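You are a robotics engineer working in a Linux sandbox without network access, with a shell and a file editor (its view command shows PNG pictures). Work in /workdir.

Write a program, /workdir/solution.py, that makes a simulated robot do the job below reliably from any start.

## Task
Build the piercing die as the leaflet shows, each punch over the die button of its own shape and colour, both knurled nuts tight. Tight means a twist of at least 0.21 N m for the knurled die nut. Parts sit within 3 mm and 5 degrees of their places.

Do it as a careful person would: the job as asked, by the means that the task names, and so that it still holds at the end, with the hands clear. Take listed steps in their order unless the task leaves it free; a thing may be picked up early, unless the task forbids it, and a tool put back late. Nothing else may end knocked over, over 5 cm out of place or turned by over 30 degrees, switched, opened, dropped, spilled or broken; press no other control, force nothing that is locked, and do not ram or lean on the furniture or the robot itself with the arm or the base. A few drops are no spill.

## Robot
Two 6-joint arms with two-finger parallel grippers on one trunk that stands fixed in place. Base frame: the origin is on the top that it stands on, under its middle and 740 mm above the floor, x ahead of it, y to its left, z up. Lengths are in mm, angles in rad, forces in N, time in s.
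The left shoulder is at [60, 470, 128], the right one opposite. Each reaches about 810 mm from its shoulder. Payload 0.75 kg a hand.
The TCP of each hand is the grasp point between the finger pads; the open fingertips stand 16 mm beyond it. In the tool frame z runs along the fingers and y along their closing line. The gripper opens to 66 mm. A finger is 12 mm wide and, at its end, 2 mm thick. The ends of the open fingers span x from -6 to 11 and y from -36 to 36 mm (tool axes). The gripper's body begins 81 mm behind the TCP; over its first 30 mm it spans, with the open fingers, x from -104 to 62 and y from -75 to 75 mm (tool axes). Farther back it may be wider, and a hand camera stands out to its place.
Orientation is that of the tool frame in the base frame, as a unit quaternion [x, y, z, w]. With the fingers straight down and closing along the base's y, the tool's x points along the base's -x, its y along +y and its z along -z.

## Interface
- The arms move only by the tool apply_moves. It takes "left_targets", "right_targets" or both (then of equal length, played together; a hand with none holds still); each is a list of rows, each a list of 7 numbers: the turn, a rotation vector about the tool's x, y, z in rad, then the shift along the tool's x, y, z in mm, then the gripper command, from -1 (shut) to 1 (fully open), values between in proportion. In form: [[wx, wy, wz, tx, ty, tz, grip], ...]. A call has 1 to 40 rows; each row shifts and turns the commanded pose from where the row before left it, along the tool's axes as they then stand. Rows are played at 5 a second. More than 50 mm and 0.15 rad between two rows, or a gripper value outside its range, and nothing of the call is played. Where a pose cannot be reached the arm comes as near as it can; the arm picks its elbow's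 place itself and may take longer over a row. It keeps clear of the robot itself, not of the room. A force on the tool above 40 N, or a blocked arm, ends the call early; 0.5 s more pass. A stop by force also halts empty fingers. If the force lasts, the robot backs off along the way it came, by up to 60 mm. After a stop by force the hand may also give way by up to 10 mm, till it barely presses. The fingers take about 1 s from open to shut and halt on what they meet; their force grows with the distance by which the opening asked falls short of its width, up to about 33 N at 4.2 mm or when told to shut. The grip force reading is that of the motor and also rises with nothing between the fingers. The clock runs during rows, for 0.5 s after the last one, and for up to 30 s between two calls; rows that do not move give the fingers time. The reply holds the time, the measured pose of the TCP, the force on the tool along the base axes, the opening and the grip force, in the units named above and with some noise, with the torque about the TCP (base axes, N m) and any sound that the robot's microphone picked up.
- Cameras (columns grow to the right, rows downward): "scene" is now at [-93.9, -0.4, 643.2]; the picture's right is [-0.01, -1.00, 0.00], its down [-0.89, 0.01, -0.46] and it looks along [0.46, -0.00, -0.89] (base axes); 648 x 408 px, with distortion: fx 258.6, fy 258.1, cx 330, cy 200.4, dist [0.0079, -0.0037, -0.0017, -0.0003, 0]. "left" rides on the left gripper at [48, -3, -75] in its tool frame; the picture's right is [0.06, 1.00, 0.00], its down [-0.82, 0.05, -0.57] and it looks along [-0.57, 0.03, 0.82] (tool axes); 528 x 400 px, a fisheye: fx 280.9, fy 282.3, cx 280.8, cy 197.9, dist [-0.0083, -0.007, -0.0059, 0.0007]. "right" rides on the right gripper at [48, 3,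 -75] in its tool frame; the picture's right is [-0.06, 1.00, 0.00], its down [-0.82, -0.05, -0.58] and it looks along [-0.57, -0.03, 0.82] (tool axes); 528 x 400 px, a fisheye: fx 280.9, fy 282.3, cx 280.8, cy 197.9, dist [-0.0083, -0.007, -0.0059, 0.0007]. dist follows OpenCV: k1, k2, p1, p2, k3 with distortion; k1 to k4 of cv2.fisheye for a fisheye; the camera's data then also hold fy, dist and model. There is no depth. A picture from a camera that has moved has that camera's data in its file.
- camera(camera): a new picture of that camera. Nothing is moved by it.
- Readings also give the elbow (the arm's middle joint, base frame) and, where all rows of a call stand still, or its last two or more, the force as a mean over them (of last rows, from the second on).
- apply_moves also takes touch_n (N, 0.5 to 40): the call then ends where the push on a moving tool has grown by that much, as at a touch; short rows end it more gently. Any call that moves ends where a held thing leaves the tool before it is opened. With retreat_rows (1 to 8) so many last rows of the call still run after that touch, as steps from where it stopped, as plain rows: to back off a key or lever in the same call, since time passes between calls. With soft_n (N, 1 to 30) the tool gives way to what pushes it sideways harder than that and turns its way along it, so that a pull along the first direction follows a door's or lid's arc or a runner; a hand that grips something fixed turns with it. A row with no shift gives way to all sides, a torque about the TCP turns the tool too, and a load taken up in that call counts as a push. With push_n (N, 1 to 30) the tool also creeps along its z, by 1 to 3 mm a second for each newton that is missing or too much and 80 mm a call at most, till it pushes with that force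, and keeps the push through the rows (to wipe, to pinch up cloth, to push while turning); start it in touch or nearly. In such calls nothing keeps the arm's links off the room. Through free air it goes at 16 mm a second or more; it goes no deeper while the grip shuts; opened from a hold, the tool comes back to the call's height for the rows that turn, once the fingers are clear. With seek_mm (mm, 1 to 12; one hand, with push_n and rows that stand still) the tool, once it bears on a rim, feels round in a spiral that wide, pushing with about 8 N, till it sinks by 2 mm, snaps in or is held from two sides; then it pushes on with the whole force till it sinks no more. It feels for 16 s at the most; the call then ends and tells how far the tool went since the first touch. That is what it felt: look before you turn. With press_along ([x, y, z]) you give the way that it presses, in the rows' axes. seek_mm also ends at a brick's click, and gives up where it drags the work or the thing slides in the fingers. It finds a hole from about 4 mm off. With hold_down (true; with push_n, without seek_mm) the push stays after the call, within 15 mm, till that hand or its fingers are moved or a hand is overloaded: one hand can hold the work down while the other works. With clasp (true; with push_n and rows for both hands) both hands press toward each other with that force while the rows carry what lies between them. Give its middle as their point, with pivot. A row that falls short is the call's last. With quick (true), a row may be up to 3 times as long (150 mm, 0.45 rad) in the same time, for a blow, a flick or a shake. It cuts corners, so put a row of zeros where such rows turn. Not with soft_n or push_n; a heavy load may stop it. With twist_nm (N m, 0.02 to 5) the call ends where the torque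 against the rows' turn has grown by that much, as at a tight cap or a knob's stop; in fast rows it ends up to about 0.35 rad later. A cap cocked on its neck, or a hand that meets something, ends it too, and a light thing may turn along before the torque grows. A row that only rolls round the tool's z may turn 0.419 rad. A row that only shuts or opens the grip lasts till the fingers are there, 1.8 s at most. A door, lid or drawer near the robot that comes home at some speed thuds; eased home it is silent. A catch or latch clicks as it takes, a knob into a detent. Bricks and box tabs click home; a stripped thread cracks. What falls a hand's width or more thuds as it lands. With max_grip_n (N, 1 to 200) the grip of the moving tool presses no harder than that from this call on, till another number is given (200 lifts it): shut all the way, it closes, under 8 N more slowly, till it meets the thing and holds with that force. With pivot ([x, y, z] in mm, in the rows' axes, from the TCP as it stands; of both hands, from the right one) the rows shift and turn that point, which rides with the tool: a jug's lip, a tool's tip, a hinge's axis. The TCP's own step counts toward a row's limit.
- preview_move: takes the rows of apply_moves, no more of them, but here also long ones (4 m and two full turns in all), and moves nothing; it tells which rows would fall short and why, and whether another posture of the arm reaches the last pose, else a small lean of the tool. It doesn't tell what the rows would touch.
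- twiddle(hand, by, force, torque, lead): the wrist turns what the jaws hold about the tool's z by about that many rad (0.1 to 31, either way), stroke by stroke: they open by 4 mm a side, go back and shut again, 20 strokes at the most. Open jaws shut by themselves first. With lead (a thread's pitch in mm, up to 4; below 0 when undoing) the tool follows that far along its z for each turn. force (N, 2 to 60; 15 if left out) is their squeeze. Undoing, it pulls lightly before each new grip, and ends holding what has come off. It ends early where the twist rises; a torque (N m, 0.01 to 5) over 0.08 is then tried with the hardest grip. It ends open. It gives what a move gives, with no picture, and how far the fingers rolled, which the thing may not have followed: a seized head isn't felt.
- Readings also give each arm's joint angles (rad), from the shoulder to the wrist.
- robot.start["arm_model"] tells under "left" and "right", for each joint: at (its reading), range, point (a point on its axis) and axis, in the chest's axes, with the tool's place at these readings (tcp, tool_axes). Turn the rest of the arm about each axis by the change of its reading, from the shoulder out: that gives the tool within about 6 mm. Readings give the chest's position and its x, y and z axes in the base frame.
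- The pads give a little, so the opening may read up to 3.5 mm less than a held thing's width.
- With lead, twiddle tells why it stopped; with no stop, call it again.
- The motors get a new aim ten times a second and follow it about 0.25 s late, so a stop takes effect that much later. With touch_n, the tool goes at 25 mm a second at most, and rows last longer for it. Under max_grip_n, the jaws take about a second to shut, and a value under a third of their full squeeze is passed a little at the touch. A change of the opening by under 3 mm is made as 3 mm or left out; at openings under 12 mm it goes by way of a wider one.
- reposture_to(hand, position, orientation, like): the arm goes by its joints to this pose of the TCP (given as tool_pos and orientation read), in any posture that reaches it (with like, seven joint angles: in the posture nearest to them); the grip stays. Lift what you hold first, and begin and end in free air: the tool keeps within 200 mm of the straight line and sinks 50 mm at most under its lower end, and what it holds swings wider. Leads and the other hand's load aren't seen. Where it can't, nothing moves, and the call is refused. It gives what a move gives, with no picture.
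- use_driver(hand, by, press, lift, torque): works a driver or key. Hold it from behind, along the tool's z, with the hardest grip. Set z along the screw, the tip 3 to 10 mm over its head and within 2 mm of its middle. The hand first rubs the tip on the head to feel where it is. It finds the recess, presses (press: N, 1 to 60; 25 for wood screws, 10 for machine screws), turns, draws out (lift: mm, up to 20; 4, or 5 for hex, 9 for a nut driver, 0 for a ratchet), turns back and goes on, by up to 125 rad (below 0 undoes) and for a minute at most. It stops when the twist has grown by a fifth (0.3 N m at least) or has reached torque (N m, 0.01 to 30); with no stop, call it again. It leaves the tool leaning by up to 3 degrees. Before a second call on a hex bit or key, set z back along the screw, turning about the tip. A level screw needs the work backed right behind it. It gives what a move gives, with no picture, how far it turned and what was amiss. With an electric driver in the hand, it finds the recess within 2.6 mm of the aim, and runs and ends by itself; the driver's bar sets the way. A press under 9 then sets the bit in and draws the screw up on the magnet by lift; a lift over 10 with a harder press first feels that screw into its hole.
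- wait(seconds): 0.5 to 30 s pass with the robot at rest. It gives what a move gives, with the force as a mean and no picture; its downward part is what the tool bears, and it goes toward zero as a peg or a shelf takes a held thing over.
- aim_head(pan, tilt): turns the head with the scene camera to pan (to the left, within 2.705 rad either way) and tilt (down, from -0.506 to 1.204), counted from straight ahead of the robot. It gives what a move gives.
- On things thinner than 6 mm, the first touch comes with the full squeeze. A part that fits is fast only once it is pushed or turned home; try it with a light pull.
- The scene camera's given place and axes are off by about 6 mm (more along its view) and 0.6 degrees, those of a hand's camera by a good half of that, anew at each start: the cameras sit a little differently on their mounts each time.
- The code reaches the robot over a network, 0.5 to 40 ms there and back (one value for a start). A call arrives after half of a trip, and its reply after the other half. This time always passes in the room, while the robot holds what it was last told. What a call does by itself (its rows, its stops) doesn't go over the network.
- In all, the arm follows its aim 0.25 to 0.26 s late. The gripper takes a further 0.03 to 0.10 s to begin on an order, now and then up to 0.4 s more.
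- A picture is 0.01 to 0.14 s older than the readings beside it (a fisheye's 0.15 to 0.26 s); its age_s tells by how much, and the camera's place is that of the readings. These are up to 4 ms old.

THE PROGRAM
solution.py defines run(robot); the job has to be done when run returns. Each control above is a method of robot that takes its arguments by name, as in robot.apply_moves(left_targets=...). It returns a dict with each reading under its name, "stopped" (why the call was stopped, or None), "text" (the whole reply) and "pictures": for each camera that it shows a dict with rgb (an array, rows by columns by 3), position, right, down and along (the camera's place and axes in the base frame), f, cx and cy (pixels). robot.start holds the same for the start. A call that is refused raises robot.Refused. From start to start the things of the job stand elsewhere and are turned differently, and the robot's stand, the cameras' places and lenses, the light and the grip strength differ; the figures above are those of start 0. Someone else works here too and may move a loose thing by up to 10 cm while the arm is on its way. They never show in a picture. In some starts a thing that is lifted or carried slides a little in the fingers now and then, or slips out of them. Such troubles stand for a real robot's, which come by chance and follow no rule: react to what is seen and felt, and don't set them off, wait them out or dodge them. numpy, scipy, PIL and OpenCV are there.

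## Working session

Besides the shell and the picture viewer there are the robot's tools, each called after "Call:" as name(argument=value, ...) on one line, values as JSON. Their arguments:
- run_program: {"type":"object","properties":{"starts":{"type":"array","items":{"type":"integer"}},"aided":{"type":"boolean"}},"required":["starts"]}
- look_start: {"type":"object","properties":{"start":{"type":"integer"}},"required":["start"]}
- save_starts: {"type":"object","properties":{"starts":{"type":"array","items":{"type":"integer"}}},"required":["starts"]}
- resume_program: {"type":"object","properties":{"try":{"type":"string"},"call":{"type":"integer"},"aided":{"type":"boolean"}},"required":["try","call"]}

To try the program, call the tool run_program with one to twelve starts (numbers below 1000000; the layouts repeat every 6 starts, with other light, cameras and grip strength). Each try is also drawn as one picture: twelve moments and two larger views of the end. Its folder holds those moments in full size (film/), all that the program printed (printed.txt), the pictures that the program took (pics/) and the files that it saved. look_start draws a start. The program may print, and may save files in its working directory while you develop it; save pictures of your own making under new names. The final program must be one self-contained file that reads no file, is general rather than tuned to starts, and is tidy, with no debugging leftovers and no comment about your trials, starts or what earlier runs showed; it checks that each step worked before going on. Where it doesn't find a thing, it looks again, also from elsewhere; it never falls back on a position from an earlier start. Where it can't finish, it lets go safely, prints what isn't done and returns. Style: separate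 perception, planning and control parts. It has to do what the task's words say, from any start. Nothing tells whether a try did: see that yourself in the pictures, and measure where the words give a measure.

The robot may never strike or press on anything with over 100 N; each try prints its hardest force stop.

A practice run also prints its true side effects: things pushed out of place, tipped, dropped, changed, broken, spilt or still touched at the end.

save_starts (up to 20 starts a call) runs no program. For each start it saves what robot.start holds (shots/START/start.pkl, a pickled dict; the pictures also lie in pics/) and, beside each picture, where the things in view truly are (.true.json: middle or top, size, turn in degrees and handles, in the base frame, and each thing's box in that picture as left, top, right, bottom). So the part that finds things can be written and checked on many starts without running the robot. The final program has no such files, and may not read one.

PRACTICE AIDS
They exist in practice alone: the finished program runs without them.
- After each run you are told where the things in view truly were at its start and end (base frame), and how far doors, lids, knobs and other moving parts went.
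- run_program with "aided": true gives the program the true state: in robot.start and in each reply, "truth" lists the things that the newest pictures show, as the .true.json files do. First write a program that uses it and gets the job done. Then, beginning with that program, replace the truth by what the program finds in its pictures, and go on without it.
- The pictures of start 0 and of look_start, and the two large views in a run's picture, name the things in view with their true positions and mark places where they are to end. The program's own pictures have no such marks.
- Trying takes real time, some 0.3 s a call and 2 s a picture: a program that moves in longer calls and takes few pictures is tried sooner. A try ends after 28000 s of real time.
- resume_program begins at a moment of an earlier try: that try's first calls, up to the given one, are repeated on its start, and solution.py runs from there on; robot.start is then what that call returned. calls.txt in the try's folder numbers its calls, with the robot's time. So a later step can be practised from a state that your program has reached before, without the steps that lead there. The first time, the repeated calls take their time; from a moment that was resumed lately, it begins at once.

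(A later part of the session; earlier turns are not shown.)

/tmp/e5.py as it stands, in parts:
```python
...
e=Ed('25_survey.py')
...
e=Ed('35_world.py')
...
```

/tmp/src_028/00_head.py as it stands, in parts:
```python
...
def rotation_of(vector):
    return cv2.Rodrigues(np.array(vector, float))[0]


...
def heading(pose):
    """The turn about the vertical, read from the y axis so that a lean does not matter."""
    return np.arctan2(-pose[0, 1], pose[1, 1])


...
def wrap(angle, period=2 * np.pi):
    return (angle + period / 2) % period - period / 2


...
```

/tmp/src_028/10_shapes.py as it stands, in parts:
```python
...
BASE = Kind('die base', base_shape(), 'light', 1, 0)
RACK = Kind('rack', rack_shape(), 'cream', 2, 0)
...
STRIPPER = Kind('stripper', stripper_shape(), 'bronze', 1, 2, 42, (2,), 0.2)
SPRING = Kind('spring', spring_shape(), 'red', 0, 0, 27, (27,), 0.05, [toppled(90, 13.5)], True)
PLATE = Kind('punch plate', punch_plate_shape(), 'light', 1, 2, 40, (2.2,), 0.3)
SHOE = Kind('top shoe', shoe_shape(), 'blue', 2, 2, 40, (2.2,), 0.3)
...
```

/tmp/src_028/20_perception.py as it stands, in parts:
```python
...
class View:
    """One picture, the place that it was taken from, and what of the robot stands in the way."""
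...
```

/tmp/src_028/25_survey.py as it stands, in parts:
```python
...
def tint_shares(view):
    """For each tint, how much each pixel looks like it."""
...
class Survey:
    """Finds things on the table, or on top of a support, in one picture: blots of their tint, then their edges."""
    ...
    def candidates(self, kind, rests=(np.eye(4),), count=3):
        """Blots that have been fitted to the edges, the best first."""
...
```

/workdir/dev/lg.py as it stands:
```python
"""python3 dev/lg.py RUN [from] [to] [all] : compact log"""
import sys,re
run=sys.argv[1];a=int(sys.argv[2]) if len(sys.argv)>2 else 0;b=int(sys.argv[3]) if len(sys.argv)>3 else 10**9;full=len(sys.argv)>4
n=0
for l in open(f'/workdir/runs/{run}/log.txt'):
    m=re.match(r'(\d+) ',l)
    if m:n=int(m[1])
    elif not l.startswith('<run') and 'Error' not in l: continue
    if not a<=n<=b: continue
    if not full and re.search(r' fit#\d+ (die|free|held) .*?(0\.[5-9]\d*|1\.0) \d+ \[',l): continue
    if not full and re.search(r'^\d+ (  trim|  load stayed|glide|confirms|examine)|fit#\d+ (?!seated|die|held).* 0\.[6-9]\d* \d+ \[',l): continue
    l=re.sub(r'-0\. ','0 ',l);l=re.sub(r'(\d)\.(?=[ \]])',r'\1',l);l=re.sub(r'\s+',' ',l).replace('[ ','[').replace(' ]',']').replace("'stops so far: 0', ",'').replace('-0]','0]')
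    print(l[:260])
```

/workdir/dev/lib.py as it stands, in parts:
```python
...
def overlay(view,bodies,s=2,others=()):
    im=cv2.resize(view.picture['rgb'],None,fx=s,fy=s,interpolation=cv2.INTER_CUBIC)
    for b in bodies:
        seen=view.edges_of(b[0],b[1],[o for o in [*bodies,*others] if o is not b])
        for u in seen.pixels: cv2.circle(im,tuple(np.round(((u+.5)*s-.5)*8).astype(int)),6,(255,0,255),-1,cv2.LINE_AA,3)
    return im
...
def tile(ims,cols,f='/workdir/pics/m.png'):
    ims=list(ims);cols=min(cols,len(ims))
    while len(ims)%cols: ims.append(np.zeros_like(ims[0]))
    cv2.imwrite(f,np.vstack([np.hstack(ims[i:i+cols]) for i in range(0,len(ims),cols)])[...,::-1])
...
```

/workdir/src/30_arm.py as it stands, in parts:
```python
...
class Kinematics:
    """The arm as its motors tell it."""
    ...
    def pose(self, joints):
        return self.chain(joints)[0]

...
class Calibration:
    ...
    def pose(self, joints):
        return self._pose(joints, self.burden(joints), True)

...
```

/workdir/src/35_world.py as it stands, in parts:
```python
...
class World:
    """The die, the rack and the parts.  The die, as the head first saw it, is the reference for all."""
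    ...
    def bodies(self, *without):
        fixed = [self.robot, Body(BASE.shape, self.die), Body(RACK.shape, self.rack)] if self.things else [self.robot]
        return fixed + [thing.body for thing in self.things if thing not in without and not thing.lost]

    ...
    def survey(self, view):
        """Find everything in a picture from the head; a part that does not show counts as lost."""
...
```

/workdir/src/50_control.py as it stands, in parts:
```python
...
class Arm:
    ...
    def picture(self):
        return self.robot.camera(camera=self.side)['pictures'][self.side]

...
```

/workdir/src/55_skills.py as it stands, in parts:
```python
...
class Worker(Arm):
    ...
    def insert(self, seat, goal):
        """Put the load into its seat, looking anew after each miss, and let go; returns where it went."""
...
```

```bash
cd /workdir; cat src/60_job.py; cat dev/fits2.py
```

```text
# ====================================================================== job

TRIES = 7
HEAD_TILT = 1.1
SEARCH_GRID = np.array(list(product((-40, 80, 220, 360), (-300, -150, 0, 150, 300), [0])))


class Job:
    """The order of the work, and what to do when a step goes wrong."""

    def __init__(self, robot):
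        self.robot = robot
        self.arms = {side: Worker(robot, side) for side in ('left', 'right')}
        self.world = World([arm.kinematics.shoulder for arm in self.arms.values()])
        self.look_yaws = [-45, 0, -90, -135, 45]
        for arm, partner in permutations(self.arms.values()):
            arm.world, arm.partner = self.world, partner

    def use(self, side):
        """Get all but one arm out of the way; returns that one."""
        for arm in self.arms.values():
            if arm.side != side:
                arm.park()
        return self.arms.get(side)

    def scene(self):
        self.use(None)
        return View(self.robot.camera(camera='scene')['pictures']['scene'])

    def prepare(self):
        """Find everything with the head and let each arm get its bearings; failing that, look from elsewhere."""
        for pan in (0, 0.3, -0.3):
            if pan:
                self.robot.aim_head(pan=pan, tilt=HEAD_TILT)
            try:
                self.world.survey(self.scene())
                for side in self.arms:
                    self.use(side).get_bearings()
                return
            except Setback as setback:
                print(f'Setback: {setback}.')
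        raise Setback('the die cannot be found')

    def peer_at(self, point):
        """A close view of a point by the handier arm, or None."""
        arms = sorted(self.arms.values(), key=lambda arm: abs(np.linalg.norm(arm.kinematics.shoulder - point) - 380))
        for arm, yaw in product(arms, self.look_yaws):
            if self.use(arm.side).peer_at(point, 210, yaw):
                return arm.look_round()
        return None

    def places_to_look(self, thing, wary):
        """The berth that a lost thing was over, where the head suspects it, where it was last, then everywhere."""
        scene, berth = self.scene(), self.world.berth(thing)
        self.world.watch.update(scene)
        places = [carry(berth.place, thing.kind.shape.middle)] if berth else []
        places += [find.middle for find in self.world.search(scene, thing, wary)[:5]] + [thing.middle * (1, 1, 0)]
        return places + sorted(SEARCH_GRID, key=lambda point: np.linalg.norm(point - thing.middle))

    def find(self, thing):
        """Look for a lost thing until it shows clearly in the middle of a close view; each round looks from another side."""
        for wary in (True, False):
            places, seen = self.places_to_look(thing, wary), []
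            for arm in self.arms.values():
                arm.grip(OPEN_GAP)
            while places and len(seen) < 40:
                point = places.pop(0)
                view = all(np.linalg.norm(point - other) > 25 for other in seen) and self.peer_at(point)
                if not view:
                    continue
                seen.append(point)
                for find in self.world.search(view, thing, wary)[:1]:
                    if find.quality > SURE_FIT and find.merit > 0.15:
                        if np.linalg.norm(find.middle - point) < 30:
                            return self.world.take_find(thing, find.pose)
                        places.insert(0, find.middle)
            self.look_yaws.append(self.look_yaws.pop(0))
        raise Setback(f'the {thing.kind.name} is nowhere to be seen')

    def muster(self):
        """If anything is lost, see what else has been moved, and find it all."""
        if any(thing.lost for thing in self.world.things):
            self.world.recount(self.scene())
        for thing in self.world.things:
            if thing.lost:
                self.find(thing)

    def planner(self, thing, opening=None):
        calibrations = {side: arm.calibration for side, arm in self.arms.items()}
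        return Planner(calibrations, thing.kind, self.world.bodies(thing), self.world.table_top, opening)

    def leg_for(self, thing, seat, ask_robot=False):
        """The best first leg from where a thing is to a seat, or None."""
        planner, release = self.planner(thing), shift(z=seat.release)

        def passable(leg):
            way = planner.way_to(leg, thing.pose, self.arms[leg.side].pose, seat.entry + 22 if leg.final else 25)
            return way and (not ask_robot or self.use(leg.side).can_follow(way, 7))

        leg = planner.choose(thing.pose, release @ self.world.die @ seat.place, passable, thing.shunned)
        return leg._replace(goal=invert(release) @ leg.goal) if leg and leg.final else leg

    def cost(self, thing, seat):
        if self.world.has_entered(thing, seat):
            return -99
        leg = self.leg_for(thing, seat)
        return leg.cost if leg else 99

    def next_pair(self, seats):
        """The part and the seat to do next: the easiest of the pairing that is easiest in all."""
        things = self.world.loose(seats[0].kind)
        seats = [seat for seat in seats if seat.kind is seats[0].kind]
        if len(seats) == 1:
            return things[0], seats[0]
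        costs = [[self.cost(thing, seat) for thing in things] for seat in seats]
        trace('costs', np.round(costs, 1).tolist())  #dev
        order = min(permutations(range(len(things))), key=lambda order: sum(row[k] for row, k in zip(costs, order)))
        row = min(range(len(seats)), key=lambda row: costs[row][order[row]])
        return things[order[row]], seats[row]

    def choose_end(self, thing, seat):
        """Of a fallen part whose ends are alike, count the handier one as its top."""
        if thing.kind.reversible and not thing.upright:
            first, cost = thing.pose, self.cost(thing, seat)
            thing.pose = about(frame(position=thing.middle), (0, 0, 0, 0, 0, np.pi)) @ first
            if self.cost(thing, seat) > cost:
                thing.pose = first

    def make_room(self, thing):
        """Slide a thing that the fingers can't get round into the open."""
        planner = self.planner(thing, touch_opening(thing.kind))
        for side, hold in planner.touches(thing.pose)[:6]:
            if self.use(side).reach(shift(z=HOVER) @ thing.pose @ hold):
                trace('DRAG', thing.kind.name, side, planner.way_out(thing.pose), show(thing.pose @ hold @ DOWN))  #dev
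                return self.arms[side].drag(thing, hold, planner.way_out(thing.pose))

    def fetch(self, thing, seat):
        """Pick a thing up with the arm and the grasp that suit its seat; returns the leg begun."""
        self.choose_end(thing, seat)
        for _ in range(4):
            leg, middle, before = self.leg_for(thing, seat, True), thing.middle, thing.pose
            if not leg:
                if not self.world.berth(thing):
                    self.make_room(thing)
                raise thing.lose('cannot be taken to its place from where it lay')
            trace('leg', thing.kind.name, leg.side, 'final' if leg.final else show(leg.goal), round(leg.cost, 1), show(thing.pose @ leg.hold @ DOWN))  #dev
            arm = self.use(leg.side)
            thing.shunned.append(leg)
            arm.look_over(thing, leg.hold, HOVER)
            if np.linalg.norm(thing.middle - middle) < 4 and abs(heading(thing.pose @ invert(before))) < 0.12:
                break
            thing.shunned.pop()
        arm.take(thing, leg.hold)
        return leg

    def bring(self, thing, seat):
        """Carry a thing into its seat, by way of the table if need be; returns the arm that let go of it."""
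        for _ in range(4):
            leg = self.fetch(thing, seat)
            arm = self.arms[leg.side]
            if leg.final:
                thing.pose = arm.insert(seat, leg.goal)
                return arm
            arm.set_down(leg.goal)
        raise Setback(f'the {thing.kind.name} gets no nearer to its place')

    def hand_over(self, thing, seat):
        """Bring the handiest arm over a thing that is in its seat; returns that arm."""
        planner, place = self.planner(thing), shift(z=seat.release) @ self.world.die @ seat.place
        costs = planner.table(place, 0)
        for side, *grasp in sorted(costs, key=costs.get)[:12]:
            if self.use(side).reach(shift(z=30) @ place @ planner.holds[tuple(grasp)]):
                return self.arms[side]
        raise Setback(f'no arm gets to the {thing.kind.name}')

    def fit(self, thing, seat):
        if self.world.has_entered(thing, seat):
            arm, thing.pose = self.hand_over(thing, seat), shift(z=(seat.place - thing.pose)[2, 3]) @ thing.pose
            arm.look_round()
        else:
            arm = self.bring(thing, seat)
        pressed = seat.release and seat.kind is not NUT and arm.press_home(thing.pose)
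        arm.withdraw()
        if not (pressed or thing.kind is NUT or not seat.release and self.world.is_home(arm.look_round(), thing)):
            raise thing.lose('is not home')
        thing.seat = seat
        self.world.tightenings = list(TIGHTENINGS)

    def tighten(self, seat, twist, run, ease):
        nut = next(thing for thing in self.world.things if thing.seat is seat)
        arm = self.hand_over(nut, seat)
        firm = arm.tighten(nut, twist, run, ease)
        if not ease and not (firm and self.world.is_home(arm.look_round(), nut)):
            raise Setback('the nut is not down and tight')

    def advance(self):
        world = self.world
        checkpoint(self, world.undone()[0])  #dev
        self.muster()
        seats = next((world.vacant(seats) for seats in STEPS if world.vacant(seats)), None)
        if seats:
            self.fit(*self.next_pair(seats))
        else:
            self.tighten(*world.tightenings[0])
            del world.tightenings[0]

    def build(self):
        """Work through the leaflet's steps; each gets several tries."""
        setbacks = Counter()
        while self.world.undone():
            stage = len(self.world.undone()), len(self.world.tightenings)
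            try:
                self.advance()
            except Setback as setback:
                trace('SETBACK', setback)  #dev
                setbacks[stage] += 1
                if setbacks[stage] == TRIES:
                    raise
                print(f'Setback: {setback}.')
                self.get_clear()

    def get_clear(self):
        for arm in self.arms.values():
            if not arm.parked:
                arm.get_clear()

    def finish(self):
        for arm in self.arms.values():
            with suppress(Setback):
                arm.park()
        undone = self.world.undone()
        print('Not done: ' + ', '.join(undone) + '.' if undone else 'The die is built and both nuts are tight.')


def run(robot):
    job = Job(robot)
    try:
        job.prepare()
        job.build()
    except Setback as setback:
        print(f'Giving up: {setback}.')
        job.get_clear()
    job.finish()
"""python3 dev/fits2.py size cols RUN:k,k RUN:k ... -> pics/m.png  (full uncropped-scale window round the thing; prefix r = raw)"""
import sys;sys.path.insert(0,'/workdir/dev')
from lib import *
size=int(sys.argv[1]);ims=[]
for a in sys.argv[3:]:
    run,ks=a.split(':');run=run if '_' in run else '018_start'+run
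    for k in ks.split(','):
        d=load_fit(run,int(k));ims.append(put(crop(d['view'],Body(d['shape'],d['fit']),d['others'],size,25),f"{run[-1]}:{k} {d['tag']} {d['q']:.2f}"))
tile(ims,int(sys.argv[2]))
```

```bash
cd /workdir; python3 dev/lg.py 029_start26 0 70 all | cut -c1-200; cat dev/lib.py | head -70; python3 dev/fits2.py 420 3 029_start26:15,16,21
```

```text
14 fit#1 die 0.88 614 [6.1 -9.2 0.7 -1.4 0.9 2.9] 
17 fit#2 die 0.87 621 [-0.5 0.2 0.5 0.2 0.1 0.2] 
20 fit#3 die 0.87 601 [-0.5 0 -0.2 0.1 0 -0.1] 
23 fit#4 die 0.85 628 [0 -0.4 -0.4 0 0.1 0] 
26 fit#5 die 0.86 560 [0.1 0.3 0.1 -0.2 -0.1 0] 
29 fit#6 die 0.91 568 [-0.3 0.1 -0.1 0.1 0 0.1] 
32 fit#7 die 0.9 441 [0.1 0 0 0 0 0] 
32 pins [113.72 20.27] 
43 fit#8 die 0.86 617 [15.7 -5 -0.4 0 -2.1 0.5] 
46 fit#9 die 0.85 618 [0.7 -0.1 0.4 -0.3 0.3 -0.1] 
49 fit#10 die 0.84 601 [0.6 1.2 -0.1 0.1 0.3 -0.1] 
52 fit#11 die 0.82 623 [0.4 0.3 -0.3 0.1 0.4 0] 
55 fit#12 die 0.83 557 [-0.1 0.1 0.2 0.1 0 -0.1] 
58 fit#13 die 0.88 562 [0.2 0 -0.2 -0.1 0 0.1] 
61 fit#14 die 0.89 438 [0 0.1 -0.4 0 0 0] 
61 pins [223.27 45.72] 
61 CHECKPOINT fitting the pillar robot 81s real 99s 
61 costs [[1.7, 0.4], [2.1, 2.1]] 
64 leg pillar left final 0.4 [404.5 117 73 0 0 -142.3] 
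68 fit#15 pillar 0.41 124 [10.8 3.6 0.1 0 -0.1 0] 
68 SETBACK the pillar is not where it was 
"""dev helper: loads all src modules into one namespace"""
import glob as _g, pickle, sys, time
for _f in sorted(_g.glob('/workdir/src/*.py')): exec(compile(open(_f).read(),_f,'exec'))
exec(open('/workdir/dev/hooks.py').read());RESUME=STOP_AT=None
np.set_printoptions(precision=2,suppress=True,linewidth=200)
def overlay(view,bodies,s=2,others=()):
    im=cv2.resize(view.picture['rgb'],None,fx=s,fy=s,interpolation=cv2.INTER_CUBIC)
    for b in bodies:
        seen=view.edges_of(b[0],b[1],[o for o in [*bodies,*others] if o is not b])
        for u in seen.pixels: cv2.circle(im,tuple(np.round(((u+.5)*s-.5)*8).astype(int)),6,(255,0,255),-1,cv2.LINE_AA,3)
    return im
def crop(view,body,others=(),size=260,margin=12,extra=()):
    lo,hi=body[0].bounds;c=np.array([[x,y,z] for x in(lo[0],hi[0]) for y in(lo[1],hi[1]) for z in(lo[2],hi[2])])
    uv=np.clip(view.project(carry(body[1],c)),0,(527,399) if view.image.shape[1]==528 else (647,407));m=(uv.min(0)+uv.max(0))/2;r=(uv.max(0)-uv.min(0)).max()/2+margin;s=size/(2*r)
    im=cv2.warpAffine(view.picture['rgb'],np.array([[s,0,size/2-s*m[0]],[0,s,size/2-s*m[1]]]),(size,size),flags=cv2.INTER_CUBIC)
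    for b,col in [(body,(255,0,255))]+[(e,(0,255,255)) for e in extra]:
        for u in view.edges_of(b[0],b[1],[o for o in (*others,body) if o is not b and o[1] is not b[1]]).pixels: cv2.circle(im,tuple(np.round(((u-m)*s+size/2)*8).astype(int)),6,col,-1,cv2.LINE_AA,3)
    return im
def tile(ims,cols,f='/workdir/pics/m.png'):
    ims=list(ims);cols=min(cols,len(ims))
    while len(ims)%cols: ims.append(np.zeros_like(ims[0]))
    cv2.imwrite(f,np.vstack([np.hstack(ims[i:i+cols]) for i in range(0,len(ims),cols)])[...,::-1])
def put(im,t,y=12): cv2.putText(im,t,(3,y),0,.42,(0,0,0),3);cv2.putText(im,t,(3,y),0,.42,(255,255,0),1);return im
def rtool(r,h): return frame(quaternion_rotation(r[h+'_orientation']),r[h+'_tool_pos'])
def show(M): return np.r_[M[:3,3],np.degrees(vector_of(M[:3,:3]))].round(2)

def load_fit(run,k):
    d=pickle.load(open(f'/workdir/runs/{run}/dbg/{k:04d}.pkl','rb'));pic=dict(d['meta'],rgb=cv2.imdecode(d['pic'],1))
    d['view']=View(pic,d['pose'],[Body(finger_shape(g),p) for g,p in d['screens'] if g is not None]);d['others']=[Body(_KINDS[n].shape,p) for n,p in d['others'] if n];d['kind']=_KINDS[d['shape']];d['shape']=d['kind'].shape;return d
def load_job(run,n):
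    import lib;return _U(open(f'/workdir/runs/{run}/ck_{n}.pkl','rb')).load()
```

View /workdir/pics/m.png

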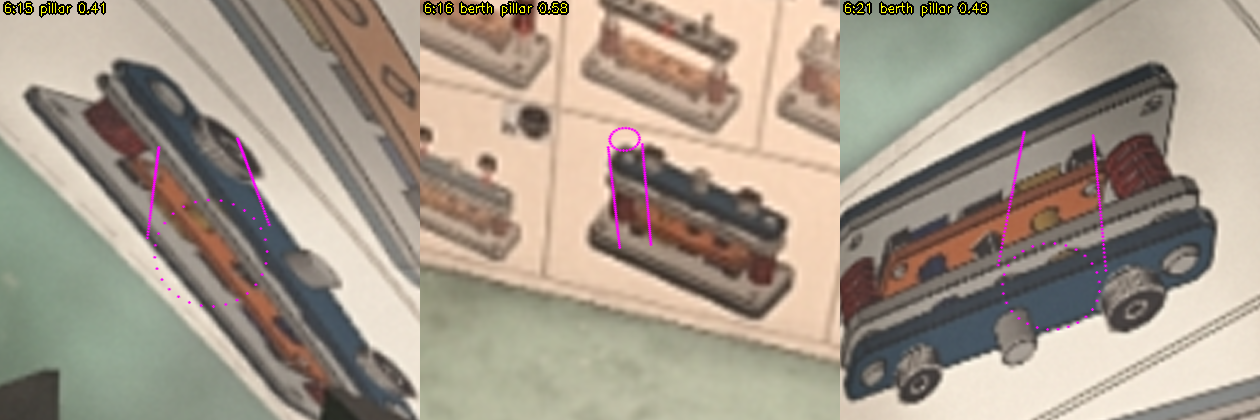

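```bash
cd /workdir; cat dev/t_rack.py; cat dev/t_sur.py; ls runs/029_start26 runs/029_start26/pics | head -30; ls shots/26 shots/26/pics; python3 dev/t_rack.py 2>&1 | tail -32
```

```text
import sys;sys.path.insert(0,'/workdir/dev')
from lib import *
import json,glob
def pic(f):
    d=json.load(open(f[:-4]+'.json'));d['rgb']=cv2.imread(f)[...,::-1].copy();return d
ims=[];errs=[]
for n in range(30):
    st=pickle.load(open(f'/workdir/shots/{n}/start.pkl','rb'));T=json.load(open(glob.glob(f'/workdir/shots/{n}/pics/*scene.true.json')[0]))
    T=T if isinstance(T,list) else T.get('things',T)
    v=View(st['pictures']['scene']);W=World([Kinematics(st,s).shoulder for s in('left','right')]);W.survey(v)
    die={0:(140,50),1:(140,50),2:(160,0),3:(160,0),4:(160,50),5:(160,-50)}[n%6]
    P=np.array([t['centre'][:2] for t in T if 'piercing punch' in t['name'] or 'die pillar' in t['name']])
    if len(P)<5: print(n,'hidden');continue
    yaw=wrap(heading(W.die)-np.pi/2,np.pi);rel=(rotation_of((0,0,-yaw))@(W.rack-W.die)[:3,3])[:2]+die
    e=rel-(P.max(0)+P.min(0))/2;errs.append(e);print(n,e.round(1),end=' | ')
    for t in W.things:
        q=min(T,key=lambda s:np.linalg.norm(np.array(s["centre"][:2])-((rotation_of((0,0,-yaw))@(t.middle-W.die[:3,3]))[:2]+die)));d=np.linalg.norm(np.array(q["centre"][:2])-((rotation_of((0,0,-yaw))@(t.middle-W.die[:3,3]))[:2]+die))
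        if t.lost or d>7 or not all(w in q["name"] for w in t.kind.name.split()): print("\n  BAD",n,t.kind.name,q["name"],round(d),t.lost)
    if np.abs(e).max()>7: ims.append(put(crop(v,Body(RACK.shape,W.rack),size=420),str(n)))
if ims: tile(ims[:6],3)
from t_parts import *
NM={'die pillar':'pillar','bronze stripper':'stripper','pillar spring':'spring','knurled die nut':'nut'}
def nm(n): return NM.get(n,n.replace(' die','').replace(' piercing',''))
M={}
for n in range(30):
    st=pickle.load(open(f'../shots/{n}/start.pkl','rb'));v=View(st['pictures']['scene']);t=time.time()
    rb=Body(robot_shape([Kinematics(st,h).shoulder for h in('left','right')]),np.eye(4))
    S=Survey(v,[rb]);F=S.share_out([BASE]);F+=S.share_out([RACK,STRIPPER,PLATE,SHOE]);rack=[f for f in F if f.kind is RACK][0]
    F+=S.rack_contents(rack.pose,[PILLAR,PILLAR,*PUNCHES.values()]);F+=S.share_out([SPRING,SPRING,NUT,NUT,*BUTTONS.values()])
    E=[];out=[]
    for name,b in bodies(truth(n)):
        c=[f for f in F if f.kind.name==nm(name)]
        if not c:out.append(f'MISSING {name}');continue
        f=min(c,key=lambda f:distance(f.pose,b.pose));dy=np.degrees(wrap(heading(f.pose)-heading(b.pose),2*np.pi/f.kind.turns)) if f.kind.turns else 0
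        E.append((name,(f.pose-b.pose)[:2,3],dy,f.merit));M.setdefault(name,[]).append(f.merit)
    m=np.median([e[1] for e in E],0)
    out+=[f'{a} {e-m} {dy:.0f} {q:.2f}' for a,e,dy,q in E if np.linalg.norm(e-m)>9 or abs(dy)>12]
    print(n,f'{time.time()-t:.1f}s',m,show(F[0].pose)[[0,1,5]],round(F[0].merit,2),round(rack.merit,2),out)
for k,x in M.items():print(k,np.percentile(x,[0,10,50]),end='; ')
runs/029_start26:
calls.txt
ck_182.pkl
ck_203.pkl
ck_234.pkl
ck_255.pkl
ck_449.pkl
ck_61.pkl
ck_71.pkl
dbg
film
film.png
log.txt
pics
printed.txt
solution.py

runs/029_start26/pics:
000_left.json
000_left.png
000_right.json
000_right.png
000_scene.json
000_scene.png
006_scene.json
006_scene.png
012_left.json
012_left.png
014_left.json
014_left.png
shots/26:
pics
start.pkl

shots/26/pics:
000_left.json
000_left.png
000_left.true.json
000_right.json
000_right.png
000_right.true.json
000_scene.json
000_scene.png
000_scene.true.json
0 [0.8 3.7] | 1 [ 0.8 -0.6] | 2 [1.8 4. ] | 3 [1.3 1.4] | 4 [-0.4 -1.5] | 5 [ 0.6 -0.7] | 
  BAD 5 nut knurled die nut 7 False
6 [ 0.4 -1. ] | 7 [0.5 1.6] | 8 [1.3 0.1] | 9 [ 0.2 -0.9] | 10 [2.9 3.4] | 11 [ 0.  -1.1] | 12 [0.3 1.4] | 13 [-0.6 -2. ] | 14 [2.4 2.6] | 15 [1.  1.2] | 16 [1.2 3.3] | 17 [3.3 6. ] | 18 [ 0.5 -0.6] | 19 [0.1 0.5] | 20 [ 0.1 -1.1] | 21 [3.  6.6] | 
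  BAD 21 pillar die pillar 7 False

  BAD 21 cross button cross die button 7 False

  BAD 21 diamond punch diamond piercing punch 7 False
22 [2.6 5.1] | 23 [1.6 3.2] | 24 [0.6 0.2] | 25 [2.1 4.1] | 
  BAD 25 cross punch cross piercing punch 7 False
26 [ 0.5 -1.4] | 27 [ 0.1 -2.1] | 28 [0.6 0.1] | 29 [1.9 6.3] | 
```

```bash
cd /workdir; cat > dev/t_sur2.py <<'E'
import sys;sys.path.insert(0,'/workdir/dev')
from lib import *
import json,glob,re
def pic(f):
    d=json.load(open(f[:-4]+'.json'));d['rgb']=cv2.imread(f)[...,::-1].copy();return d
def first_scene(run):
    fs=sorted(glob.glob(f'/workdir/runs/{run}/pics/*_scene.png'));return fs[1] if len(fs)>1 else None
if __name__=='__main__':
  for run in sys.argv[1:]:
    n=int(run.split('start')[1]);st=pickle.load(open(f'/workdir/shots/{n%30 if n<30 else n%6}/start.pkl','rb'))
    v=View(pic(first_scene(run)));W=World([Kinematics(st,s).shoulder for s in('left','right')])
    S=Survey(v,[W.robot])
    for k in (BASE,RACK,STRIPPER,PLATE,SHOE):
        print(run,k.name,[(f.pose[:2,3].round().tolist(),round(f.merit,2),round(f.quality,2)) for f in S.candidates(k,count=4)[:5]])
    W.survey(v)
    cv2.imwrite('/workdir/pics/m.png',overlay(v,W.bodies()[1:])[...,::-1])
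E
python3 dev/t_sur2.py 029_start26
```

```text
029_start26 die base [([150.0, 5.0], 0.67, 0.88), ([150.0, 5.0], 0.66, 0.86), ([151.0, 61.0], 0.19, 0.48), ([151.0, 61.0], 0.19, 0.48), ([150.0, -51.0], 0.18, 0.44)]
029_start26 rack [([224.0, 279.0], 0.42, 0.84), ([409.0, 132.0], 0.29, 0.57), ([417.0, 192.0], 0.28, 0.55), ([108.0, -232.0], 0.26, 0.53)]
029_start26 stripper [([69.0, 272.0], 0.81, 0.98), ([69.0, 272.0], 0.67, 0.81), ([72.0, 306.0], 0.35, 0.64), ([72.0, 306.0], 0.32, 0.59), ([66.0, 237.0], 0.23, 0.51)]
029_start26 punch plate [([114.0, -236.0], 0.65, 0.76), ([114.0, -236.0], 0.64, 0.75), ([123.0, -285.0], 0.24, 0.44), ([124.0, -287.0], 0.21, 0.39), ([123.0, 13.0], 0.2, 0.35)]
029_start26 top shoe [([263.0, -185.0], 0.77, 0.81), ([114.0, -237.0], 0.25, 0.61), ([287.0, -128.0], 0.18, 0.3), ([238.0, -230.0], 0.14, 0.22)]
```

View /workdir/pics/m.png

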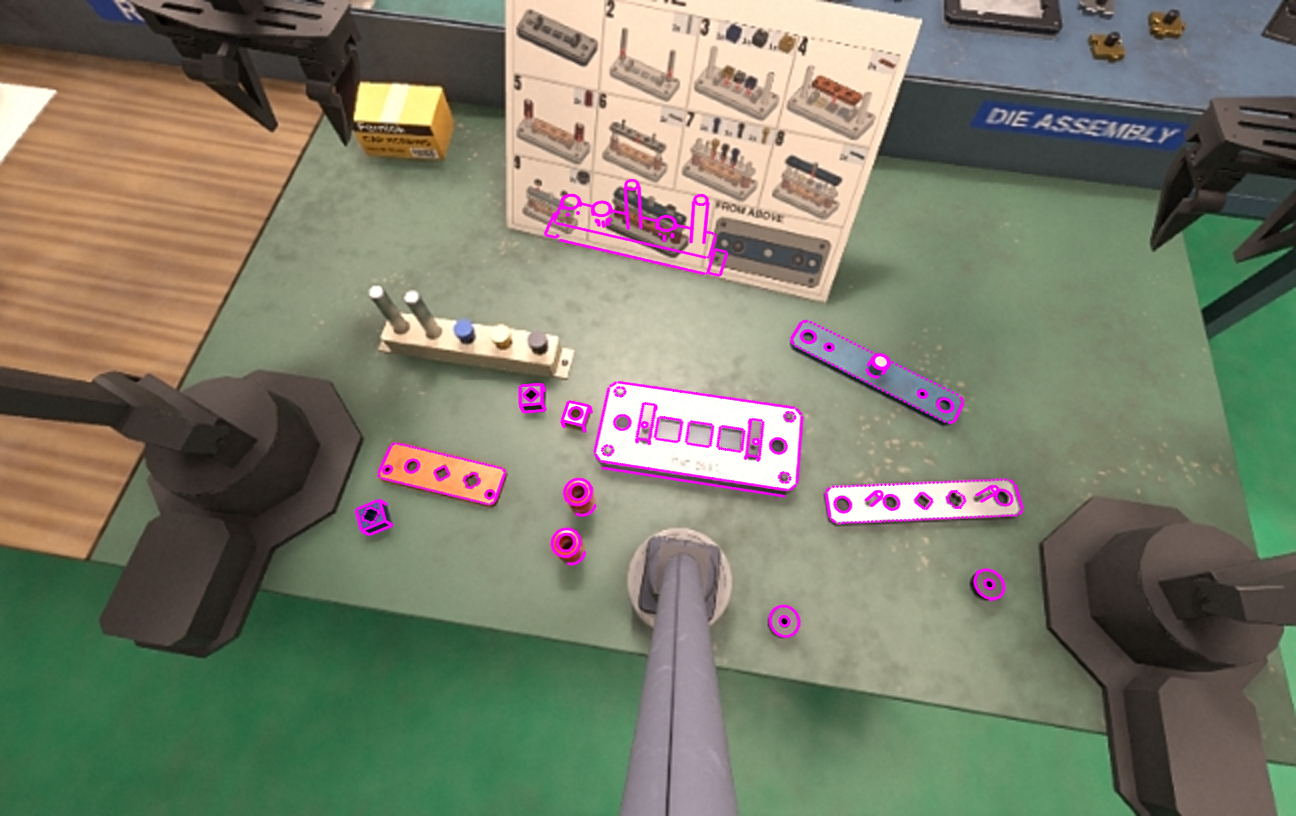

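Call:
save_starts(starts=[1002,1003,1004,1005,1006,1007,1008,1009,1010,1011,1012,1013,1014,1015,1016,1017,1018,1019,1020,1021])

```text
shots/1002: start.pkl, pics/000_scene.true.json, pics/000_right.true.json, pics/000_left.true.json
shots/1003: start.pkl, pics/000_scene.true.json, pics/000_right.true.json, pics/000_left.true.json
shots/1004: start.pkl, pics/000_scene.true.json, pics/000_right.true.json, pics/000_left.true.json
shots/1005: start.pkl, pics/000_scene.true.json, pics/000_right.true.json, pics/000_left.true.json
shots/1006: start.pkl, pics/000_scene.true.json, pics/000_right.true.json, pics/000_left.true.json
shots/1007: start.pkl, pics/000_scene.true.json, pics/000_right.true.json, pics/000_left.true.json
shots/1008: start.pkl, pics/000_scene.true.json, pics/000_right.true.json, pics/000_left.true.json
shots/1009: start.pkl, pics/000_scene.true.json, pics/000_right.true.json, pics/000_left.true.json
shots/1010: start.pkl, pics/000_scene.true.json, pics/000_right.true.json, pics/000_left.true.json
shots/1011: start.pkl, pics/000_scene.true.json, pics/000_right.true.json, pics/000_left.true.json
shots/1012: start.pkl, pics/000_scene.true.json, pics/000_right.true.json, pics/000_left.true.json
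shots/1013: start.pkl, pics/000_scene.true.json, pics/000_right.true.json, pics/000_left.true.json
shots/1014: start.pkl, pics/000_scene.true.json, pics/000_right.true.json, pics/000_left.true.json
shots/1015: start.pkl, pics/000_scene.true.json, pics/000_right.true.json, pics/000_left.true.json
shots/1016: start.pkl, pics/000_scene.true.json, pics/000_right.true.json, pics/000_left.true.json
shots/1017: start.pkl, pics/000_scene.true.json, pics/000_right.true.json, pics/000_left.true.json
shots/1018: start.pkl, pics/000_scene.true.json, pics/000_right.true.json, pics/000_left.true.json
shots/1019: start.pkl, pics/000_scene.true.json, pics/000_right.true.json, pics/000_left.true.json
shots/1020: start.pkl, pics/000_scene.true.json, pics/000_right.true.json, pics/000_left.true.json
shots/1021: start.pkl, pics/000_scene.true.json, pics/000_right.true.json, pics/000_left.true.json
```

Call:
save_starts(starts=[1022,1023,1024,1025,1026,1027,1028,1029,1030,1031,1032,1033,1034,1035,1036,1037,1038,1039,1040,1041])

```text
shots/1022: start.pkl, pics/000_scene.true.json, pics/000_right.true.json, pics/000_left.true.json
shots/1023: start.pkl, pics/000_scene.true.json, pics/000_right.true.json, pics/000_left.true.json
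shots/1024: start.pkl, pics/000_scene.true.json, pics/000_right.true.json, pics/000_left.true.json
shots/1025: start.pkl, pics/000_scene.true.json, pics/000_right.true.json, pics/000_left.true.json
shots/1026: start.pkl, pics/000_scene.true.json, pics/000_right.true.json, pics/000_left.true.json
shots/1027: start.pkl, pics/000_scene.true.json, pics/000_right.true.json, pics/000_left.true.json
shots/1028: start.pkl, pics/000_scene.true.json, pics/000_right.true.json, pics/000_left.true.json
shots/1029: start.pkl, pics/000_scene.true.json, pics/000_right.true.json, pics/000_left.true.json
shots/1030: start.pkl, pics/000_scene.true.json, pics/000_right.true.json, pics/000_left.true.json
shots/1031: start.pkl, pics/000_scene.true.json, pics/000_right.true.json, pics/000_left.true.json
shots/1032: start.pkl, pics/000_scene.true.json, pics/000_right.true.json, pics/000_left.true.json
shots/1033: start.pkl, pics/000_scene.true.json, pics/000_right.true.json, pics/000_left.true.json
shots/1034: start.pkl, pics/000_scene.true.json, pics/000_right.true.json, pics/000_left.true.json
shots/1035: start.pkl, pics/000_scene.true.json, pics/000_right.true.json, pics/000_left.true.json
shots/1036: start.pkl, pics/000_scene.true.json, pics/000_right.true.json, pics/000_left.true.json
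shots/1037: start.pkl, pics/000_scene.true.json, pics/000_right.true.json, pics/000_left.true.json
shots/1038: start.pkl, pics/000_scene.true.json, pics/000_right.true.json, pics/000_left.true.json
shots/1039: start.pkl, pics/000_scene.true.json, pics/000_right.true.json, pics/000_left.true.json
shots/1040: start.pkl, pics/000_scene.true.json, pics/000_right.true.json, pics/000_left.true.json
shots/1041: start.pkl, pics/000_scene.true.json, pics/000_right.true.json, pics/000_left.true.json
```

Call:
save_starts(starts=[1042,1043,1044,1045,1046,1047,1048,1049,1050,1051,1052,1053,1054,1055,1056,1057,1058,1059,1060,1061])

```text
shots/1042: start.pkl, pics/000_scene.true.json, pics/000_right.true.json, pics/000_left.true.json
shots/1043: start.pkl, pics/000_scene.true.json, pics/000_right.true.json, pics/000_left.true.json
shots/1044: start.pkl, pics/000_scene.true.json, pics/000_right.true.json, pics/000_left.true.json
shots/1045: start.pkl, pics/000_scene.true.json, pics/000_right.true.json, pics/000_left.true.json
shots/1046: start.pkl, pics/000_scene.true.json, pics/000_right.true.json, pics/000_left.true.json
shots/1047: start.pkl, pics/000_scene.true.json, pics/000_right.true.json, pics/000_left.true.json
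shots/1048: start.pkl, pics/000_scene.true.json, pics/000_right.true.json, pics/000_left.true.json
shots/1049: start.pkl, pics/000_scene.true.json, pics/000_right.true.json, pics/000_left.true.json
shots/1050: start.pkl, pics/000_scene.true.json, pics/000_right.true.json, pics/000_left.true.json
shots/1051: start.pkl, pics/000_scene.true.json, pics/000_right.true.json, pics/000_left.true.json
shots/1052: start.pkl, pics/000_scene.true.json, pics/000_right.true.json, pics/000_left.true.json
shots/1053: start.pkl, pics/000_scene.true.json, pics/000_right.true.json, pics/000_left.true.json
shots/1054: start.pkl, pics/000_scene.true.json, pics/000_right.true.json, pics/000_left.true.json
shots/1055: start.pkl, pics/000_scene.true.json, pics/000_right.true.json, pics/000_left.true.json
shots/1056: start.pkl, pics/000_scene.true.json, pics/000_right.true.json, pics/000_left.true.json
shots/1057: start.pkl, pics/000_scene.true.json, pics/000_right.true.json, pics/000_left.true.json
shots/1058: start.pkl, pics/000_scene.true.json, pics/000_right.true.json, pics/000_left.true.json
shots/1059: start.pkl, pics/000_scene.true.json, pics/000_right.true.json, pics/000_left.true.json
shots/1060: start.pkl, pics/000_scene.true.json, pics/000_right.true.json, pics/000_left.true.json
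shots/1061: start.pkl, pics/000_scene.true.json, pics/000_right.true.json, pics/000_left.true.json
```

```bash
cd /workdir; cat > dev/t_sur3.py <<'E'
"""margins of the first survey over all saved starts and first scenes of runs"""
import sys;sys.path.insert(0,'/workdir/dev')
from t_sur2 import *
import os
from multiprocessing import Pool
DIE={0:(140,50),1:(140,50),2:(160,0),3:(160,0),4:(160,50),5:(160,-50)}
def truth(n):
    T={}
    for m in range(n%6,30,6):
        t=json.load(open(f'/workdir/shots/{m}/pics/000_scene.true.json'));t=t if isinstance(t,list) else t.get('things',t)
        for s in t: T[(s['name'],round(s['centre'][0]/8),round(s['centre'][1]/8))]=s
    return list(T.values())
def cases():
    out=[(f'shot{n}',int(n),None) for n in sorted(os.listdir('/workdir/shots'),key=int)];seen=set()
    for r in sorted(os.listdir('/workdir/runs')):
        if '_start' in r and int(r[:3])>=12:
            n=int(r.split('start')[1].split('_')[0]);f=first_scene(r)
            if f and int(os.path.basename(f)[:3])<12 and n not in seen: seen.add(n);out.append((r,n,f))
    return out
def view_of(c):
    name,n,f=c;st=pickle.load(open(f'/workdir/shots/{n if not f else n%6}/start.pkl','rb'))
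    return View(pic(f) if f else st['pictures']['scene']),World([Kinematics(st,s).shoulder for s in('left','right')])
def one(c):
    cv2.setNumThreads(1)
    name,n,f=c;v,W=view_of(c);T=truth(n);t0=time.time()
    try: W.survey(v)
    except Setback as e: return f'{name} SETBACK {e}'
    yaw=wrap(heading(W.die)-np.pi/2,np.pi);rel=lambda p:(rotation_of((0,0,-yaw))@(p-W.die[:3,3]))[:2]+DIE[n%6]
    P=np.array([t['centre'][:2] for t in T if 'piercing punch' in t['name'] or 'die pillar' in t['name']])
    out=[];e=rel(W.rack[:3,3])-(P.max(0)+P.min(0))/2
    if np.abs(e).max()>9: out.append(f'RACK {e.round()}')
    for t in W.things:
        c=[s for s in T if all(w in s['name'] for w in t.kind.name.split()) and ('spring' in s['name'])==(t.kind is SPRING)]
        d=min(np.linalg.norm(np.array(s['centre'][:2])-rel(t.middle)) for s in c)
        if t.lost or d>11: out.append(f'{t.kind.name} {"LOST" if t.lost else round(d)}')
    return f'{name} L{n%6} {time.time()-t0:.1f}s '+'; '.join(out) if out else ''
if __name__=='__main__':
    C=cases();print(len(C))
    with Pool(2) as p:
        for r in p.imap(one,C):
            if r: print(r,flush=True)
E
time OMP_NUM_THREADS=1 python3 dev/t_sur3.py
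```

```text
102
shot1005 SETBACK the die and the rack are not both in view
029_start26 L2 4.6s RACK [ 186. -157.]; pillar 331; pillar 273; round punch 199; diamond punch 215; cross punch 225
real	3m54.264s
user	7m40.545s
sys	0m0.537s
```

```bash
cd /workdir; cat > /tmp/a.py <<'E'
import sys;sys.path.insert(0,'/workdir/dev')
from t_sur3 import *
v,W=view_of(('s',1005,None));S=Survey(v,[W.robot])
for k in (BASE,RACK,STRIPPER,PLATE,SHOE):
    print(k.name,[(f.pose[:2,3].round().tolist(),round(f.merit,2),round(f.quality,2)) for f in S.candidates(k,count=5)[:5]])
sh=tint_shares(v)
g=lambda m:np.dstack([np.uint8(np.clip(m,0,1)*255)]*3)
tile([v.picture['rgb'],g(sh['thing']),g(sh['cream']),g(sh['light'])],2)
E
python3 /tmp/a.py
```

```text
die base [([-21.0, -165.0], 0.07, 0.15), ([-21.0, -165.0], 0.07, 0.15), ([-21.0, -261.0], 0.06, 0.16), ([-21.0, -261.0], 0.06, 0.16), ([4.0, 110.0], 0.05, 0.13)]
rack [([141.0, -288.0], 0.08, 0.39), ([84.0, 40.0], 0.07, 0.29), ([-50.0, -155.0], 0.07, 0.36), ([84.0, -29.0], 0.07, 0.29), ([24.0, -335.0], 0.03, 0.16)]
stripper []
punch plate [([148.0, -287.0], 0.2, 0.42), ([148.0, -287.0], 0.19, 0.41), ([90.0, 45.0], 0.09, 0.2), ([91.0, -27.0], 0.09, 0.2), ([91.0, -27.0], 0.09, 0.2)]
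top shoe []
```

View /workdir/pics/m.png

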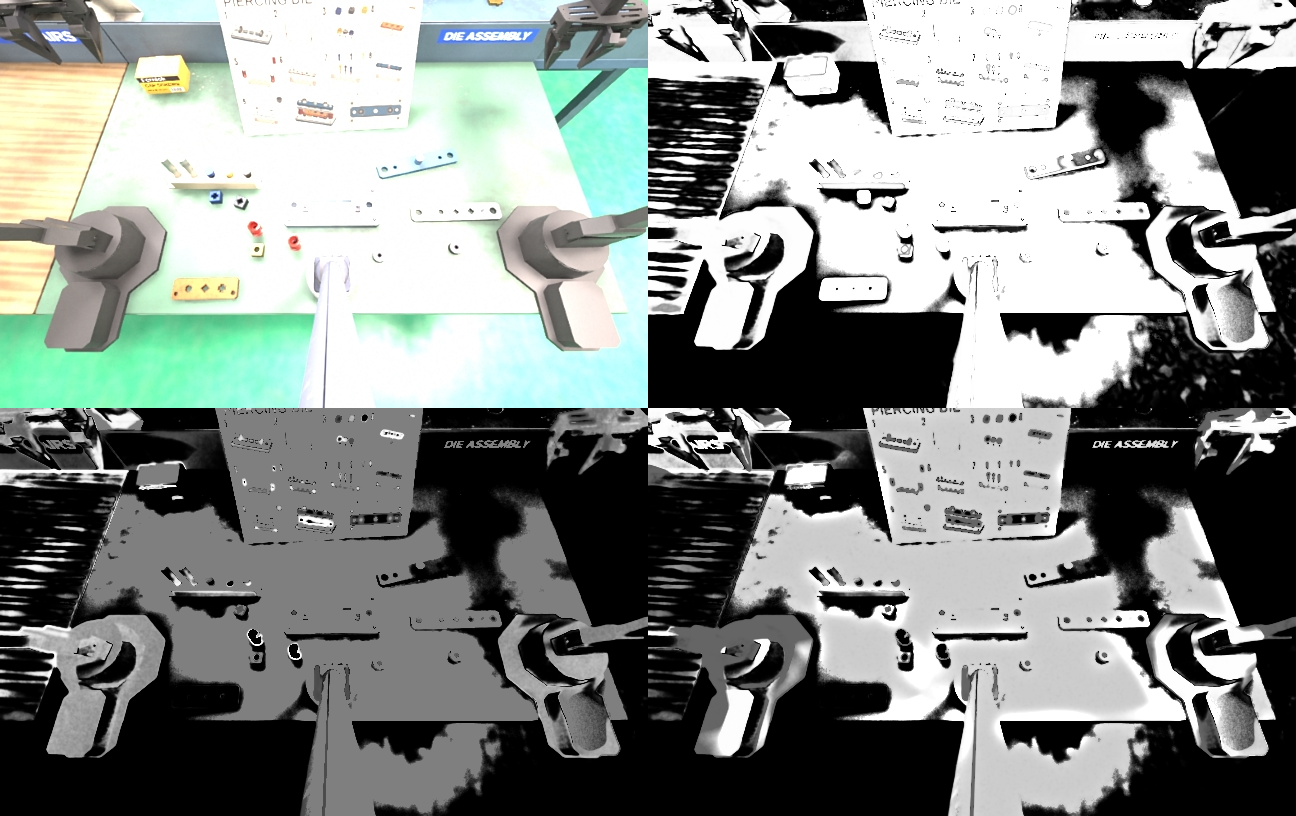

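```bash
cd /workdir; cat > /tmp/a.py <<'E'
import sys;sys.path.insert(0,'/workdir/dev')
from t_sur3 import *
R=[]
for n in sorted(os.listdir('shots'),key=int):
    st=pickle.load(open(f'shots/{n}/start.pkl','rb'));P=st['pictures']
    R.append((int(n),[(round(float(np.median(P[c]['rgb'][100:300,150:450]))),round(float((P[c]['rgb'][100:300,150:450].min(2)>245).mean()),2)) for c in('scene','left','right')]))
for k in range(3):
    R.sort(key=lambda r:-r[1][k][0]);print(k,[(r[0],*r[1][k]) for r in R[:10]],'...',[(r[0],*r[1][k]) for r in R[-5:]])
R.sort(key=lambda r:-r[1][0][0]);ims=[]
for n,_ in R[:3]:
    P=pickle.load(open(f'shots/{n}/start.pkl','rb'))['pictures']
    ims+=[put(cv2.resize(P[c]['rgb'],(420,290)),f'{n} {c}') for c in('scene','left','right')]
tile(ims,3)
E
python3 /tmp/a.py
```

```text
0 [(1005, 255, 0.76), (15, 151, 0.07), (1004, 151, 0.06), (14, 148, 0.05), (26, 148, 0.06), (1013, 148, 0.04), (1060, 147, 0.05), (11, 146, 0.03), (1017, 144, 0.05), (1022, 144, 0.06)] ... [(7, 92, 0.0), (1038, 90, 0.0), (1039, 90, 0.0), (1032, 86, 0.0), (1014, 85, 0.0)]
1 [(1060, 170, 0.01), (1004, 155, 0.01), (1036, 155, 0.01), (1049, 153, 0.03), (10, 151, 0.0), (8, 146, 0.0), (1054, 144, 0.0), (26, 141, 0.0), (1006, 137, 0.01), (1009, 135, 0.0)] ... [(1055, 82, 0.0), (1040, 79, 0.0), (1057, 75, 0.0), (1017, 60, 0.0), (1031, 53, 0.0)]
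2 [(17, 164, 0.0), (1061, 163, 0.0), (11, 156, 0.0), (1049, 153, 0.0), (1013, 153, 0.0), (1037, 149, 0.0), (1007, 145, 0.0), (26, 144, 0.0), (1004, 143, 0.0), (1034, 143, 0.0)] ... [(1018, 73, 0.0), (0, 73, 0.0), (4, 72, 0.0), (1006, 71, 0.0), (22, 69, 0.0)]
```

View /workdir/pics/m.png

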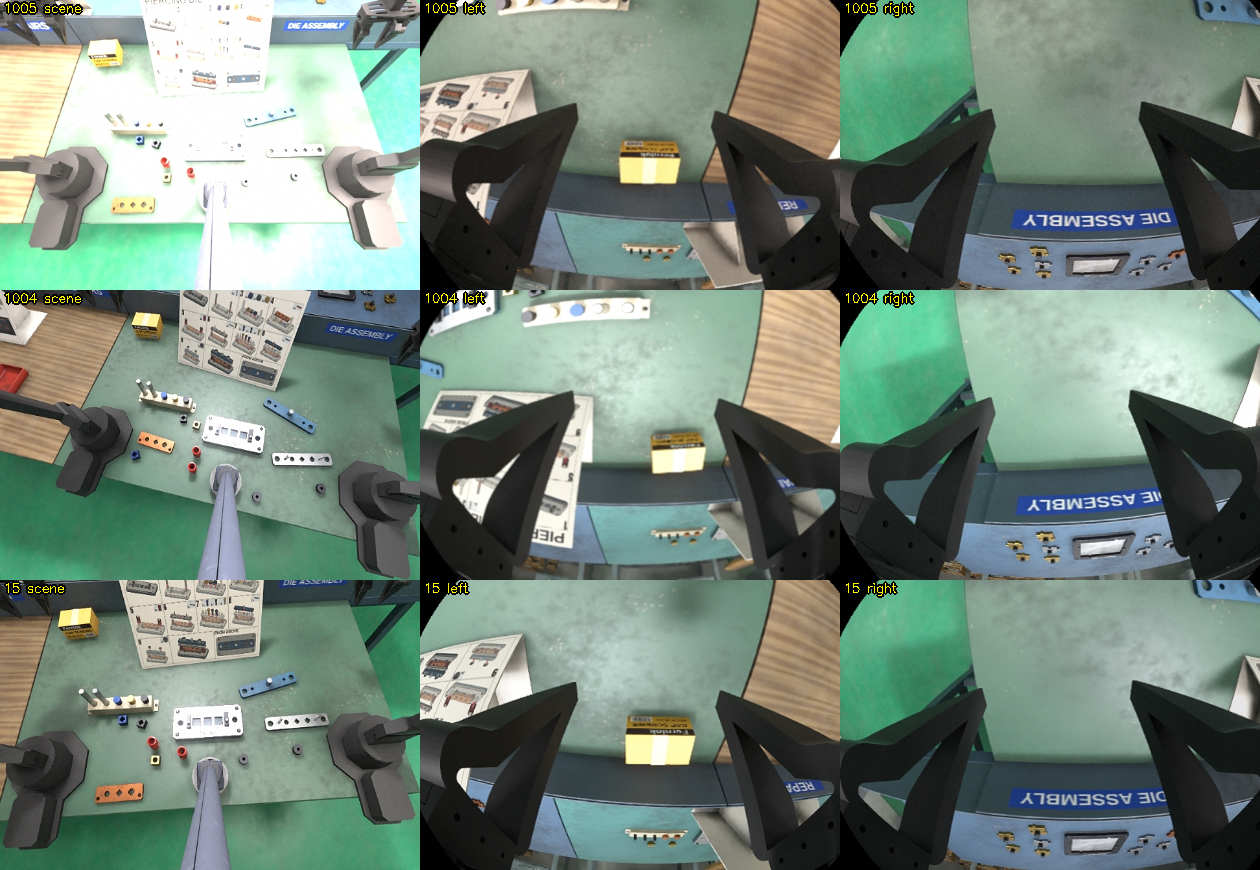

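```bash
cd /workdir; cat > solution.py <<'E'
import numpy as np
def run(robot):
    def say(tag,p): print(tag, np.median(p['rgb'][100:300,150:450]), {k:v for k,v in p.items() if k in('age_s','exposure')})
    say('start',robot.start['pictures']['scene'])
    for k in range(3):
        say('again',robot.camera(camera='scene')['pictures']['scene']); robot.wait(seconds=2)
    for pan,t in ((0.3,1.1),(0,0.8),(0,1.2),(-0.3,1.1),(0,0.3),(0,1.1)):
        robot.aim_head(pan=pan,tilt=t); say(f'{pan} {t}',robot.camera(camera='scene')['pictures']['scene'])
    raise RuntimeError('probe only')
E
cat > /tmp/b.py <<'E'
import glob,cv2,numpy as np
n=0
for r in sorted(glob.glob('/workdir/runs/02[3-9]_start*')):
    for cam in('scene','left','right'):
        fs=sorted(glob.glob(f'{r}/pics/*_{cam}.png'))
        if not fs: continue
        m=np.array([np.median(cv2.imread(f,cv2.IMREAD_REDUCED_GRAYSCALE_4)) for f in fs]);n+=len(fs)
        odd=[(f[-14:],v) for f,v in zip(fs,m) if v>200 or v<25]
        if odd: print(r[-11:],cam,np.median(m),len(odd),odd[:3])
print(n)
E
python3 /tmp/b.py
```

```text
2549
```

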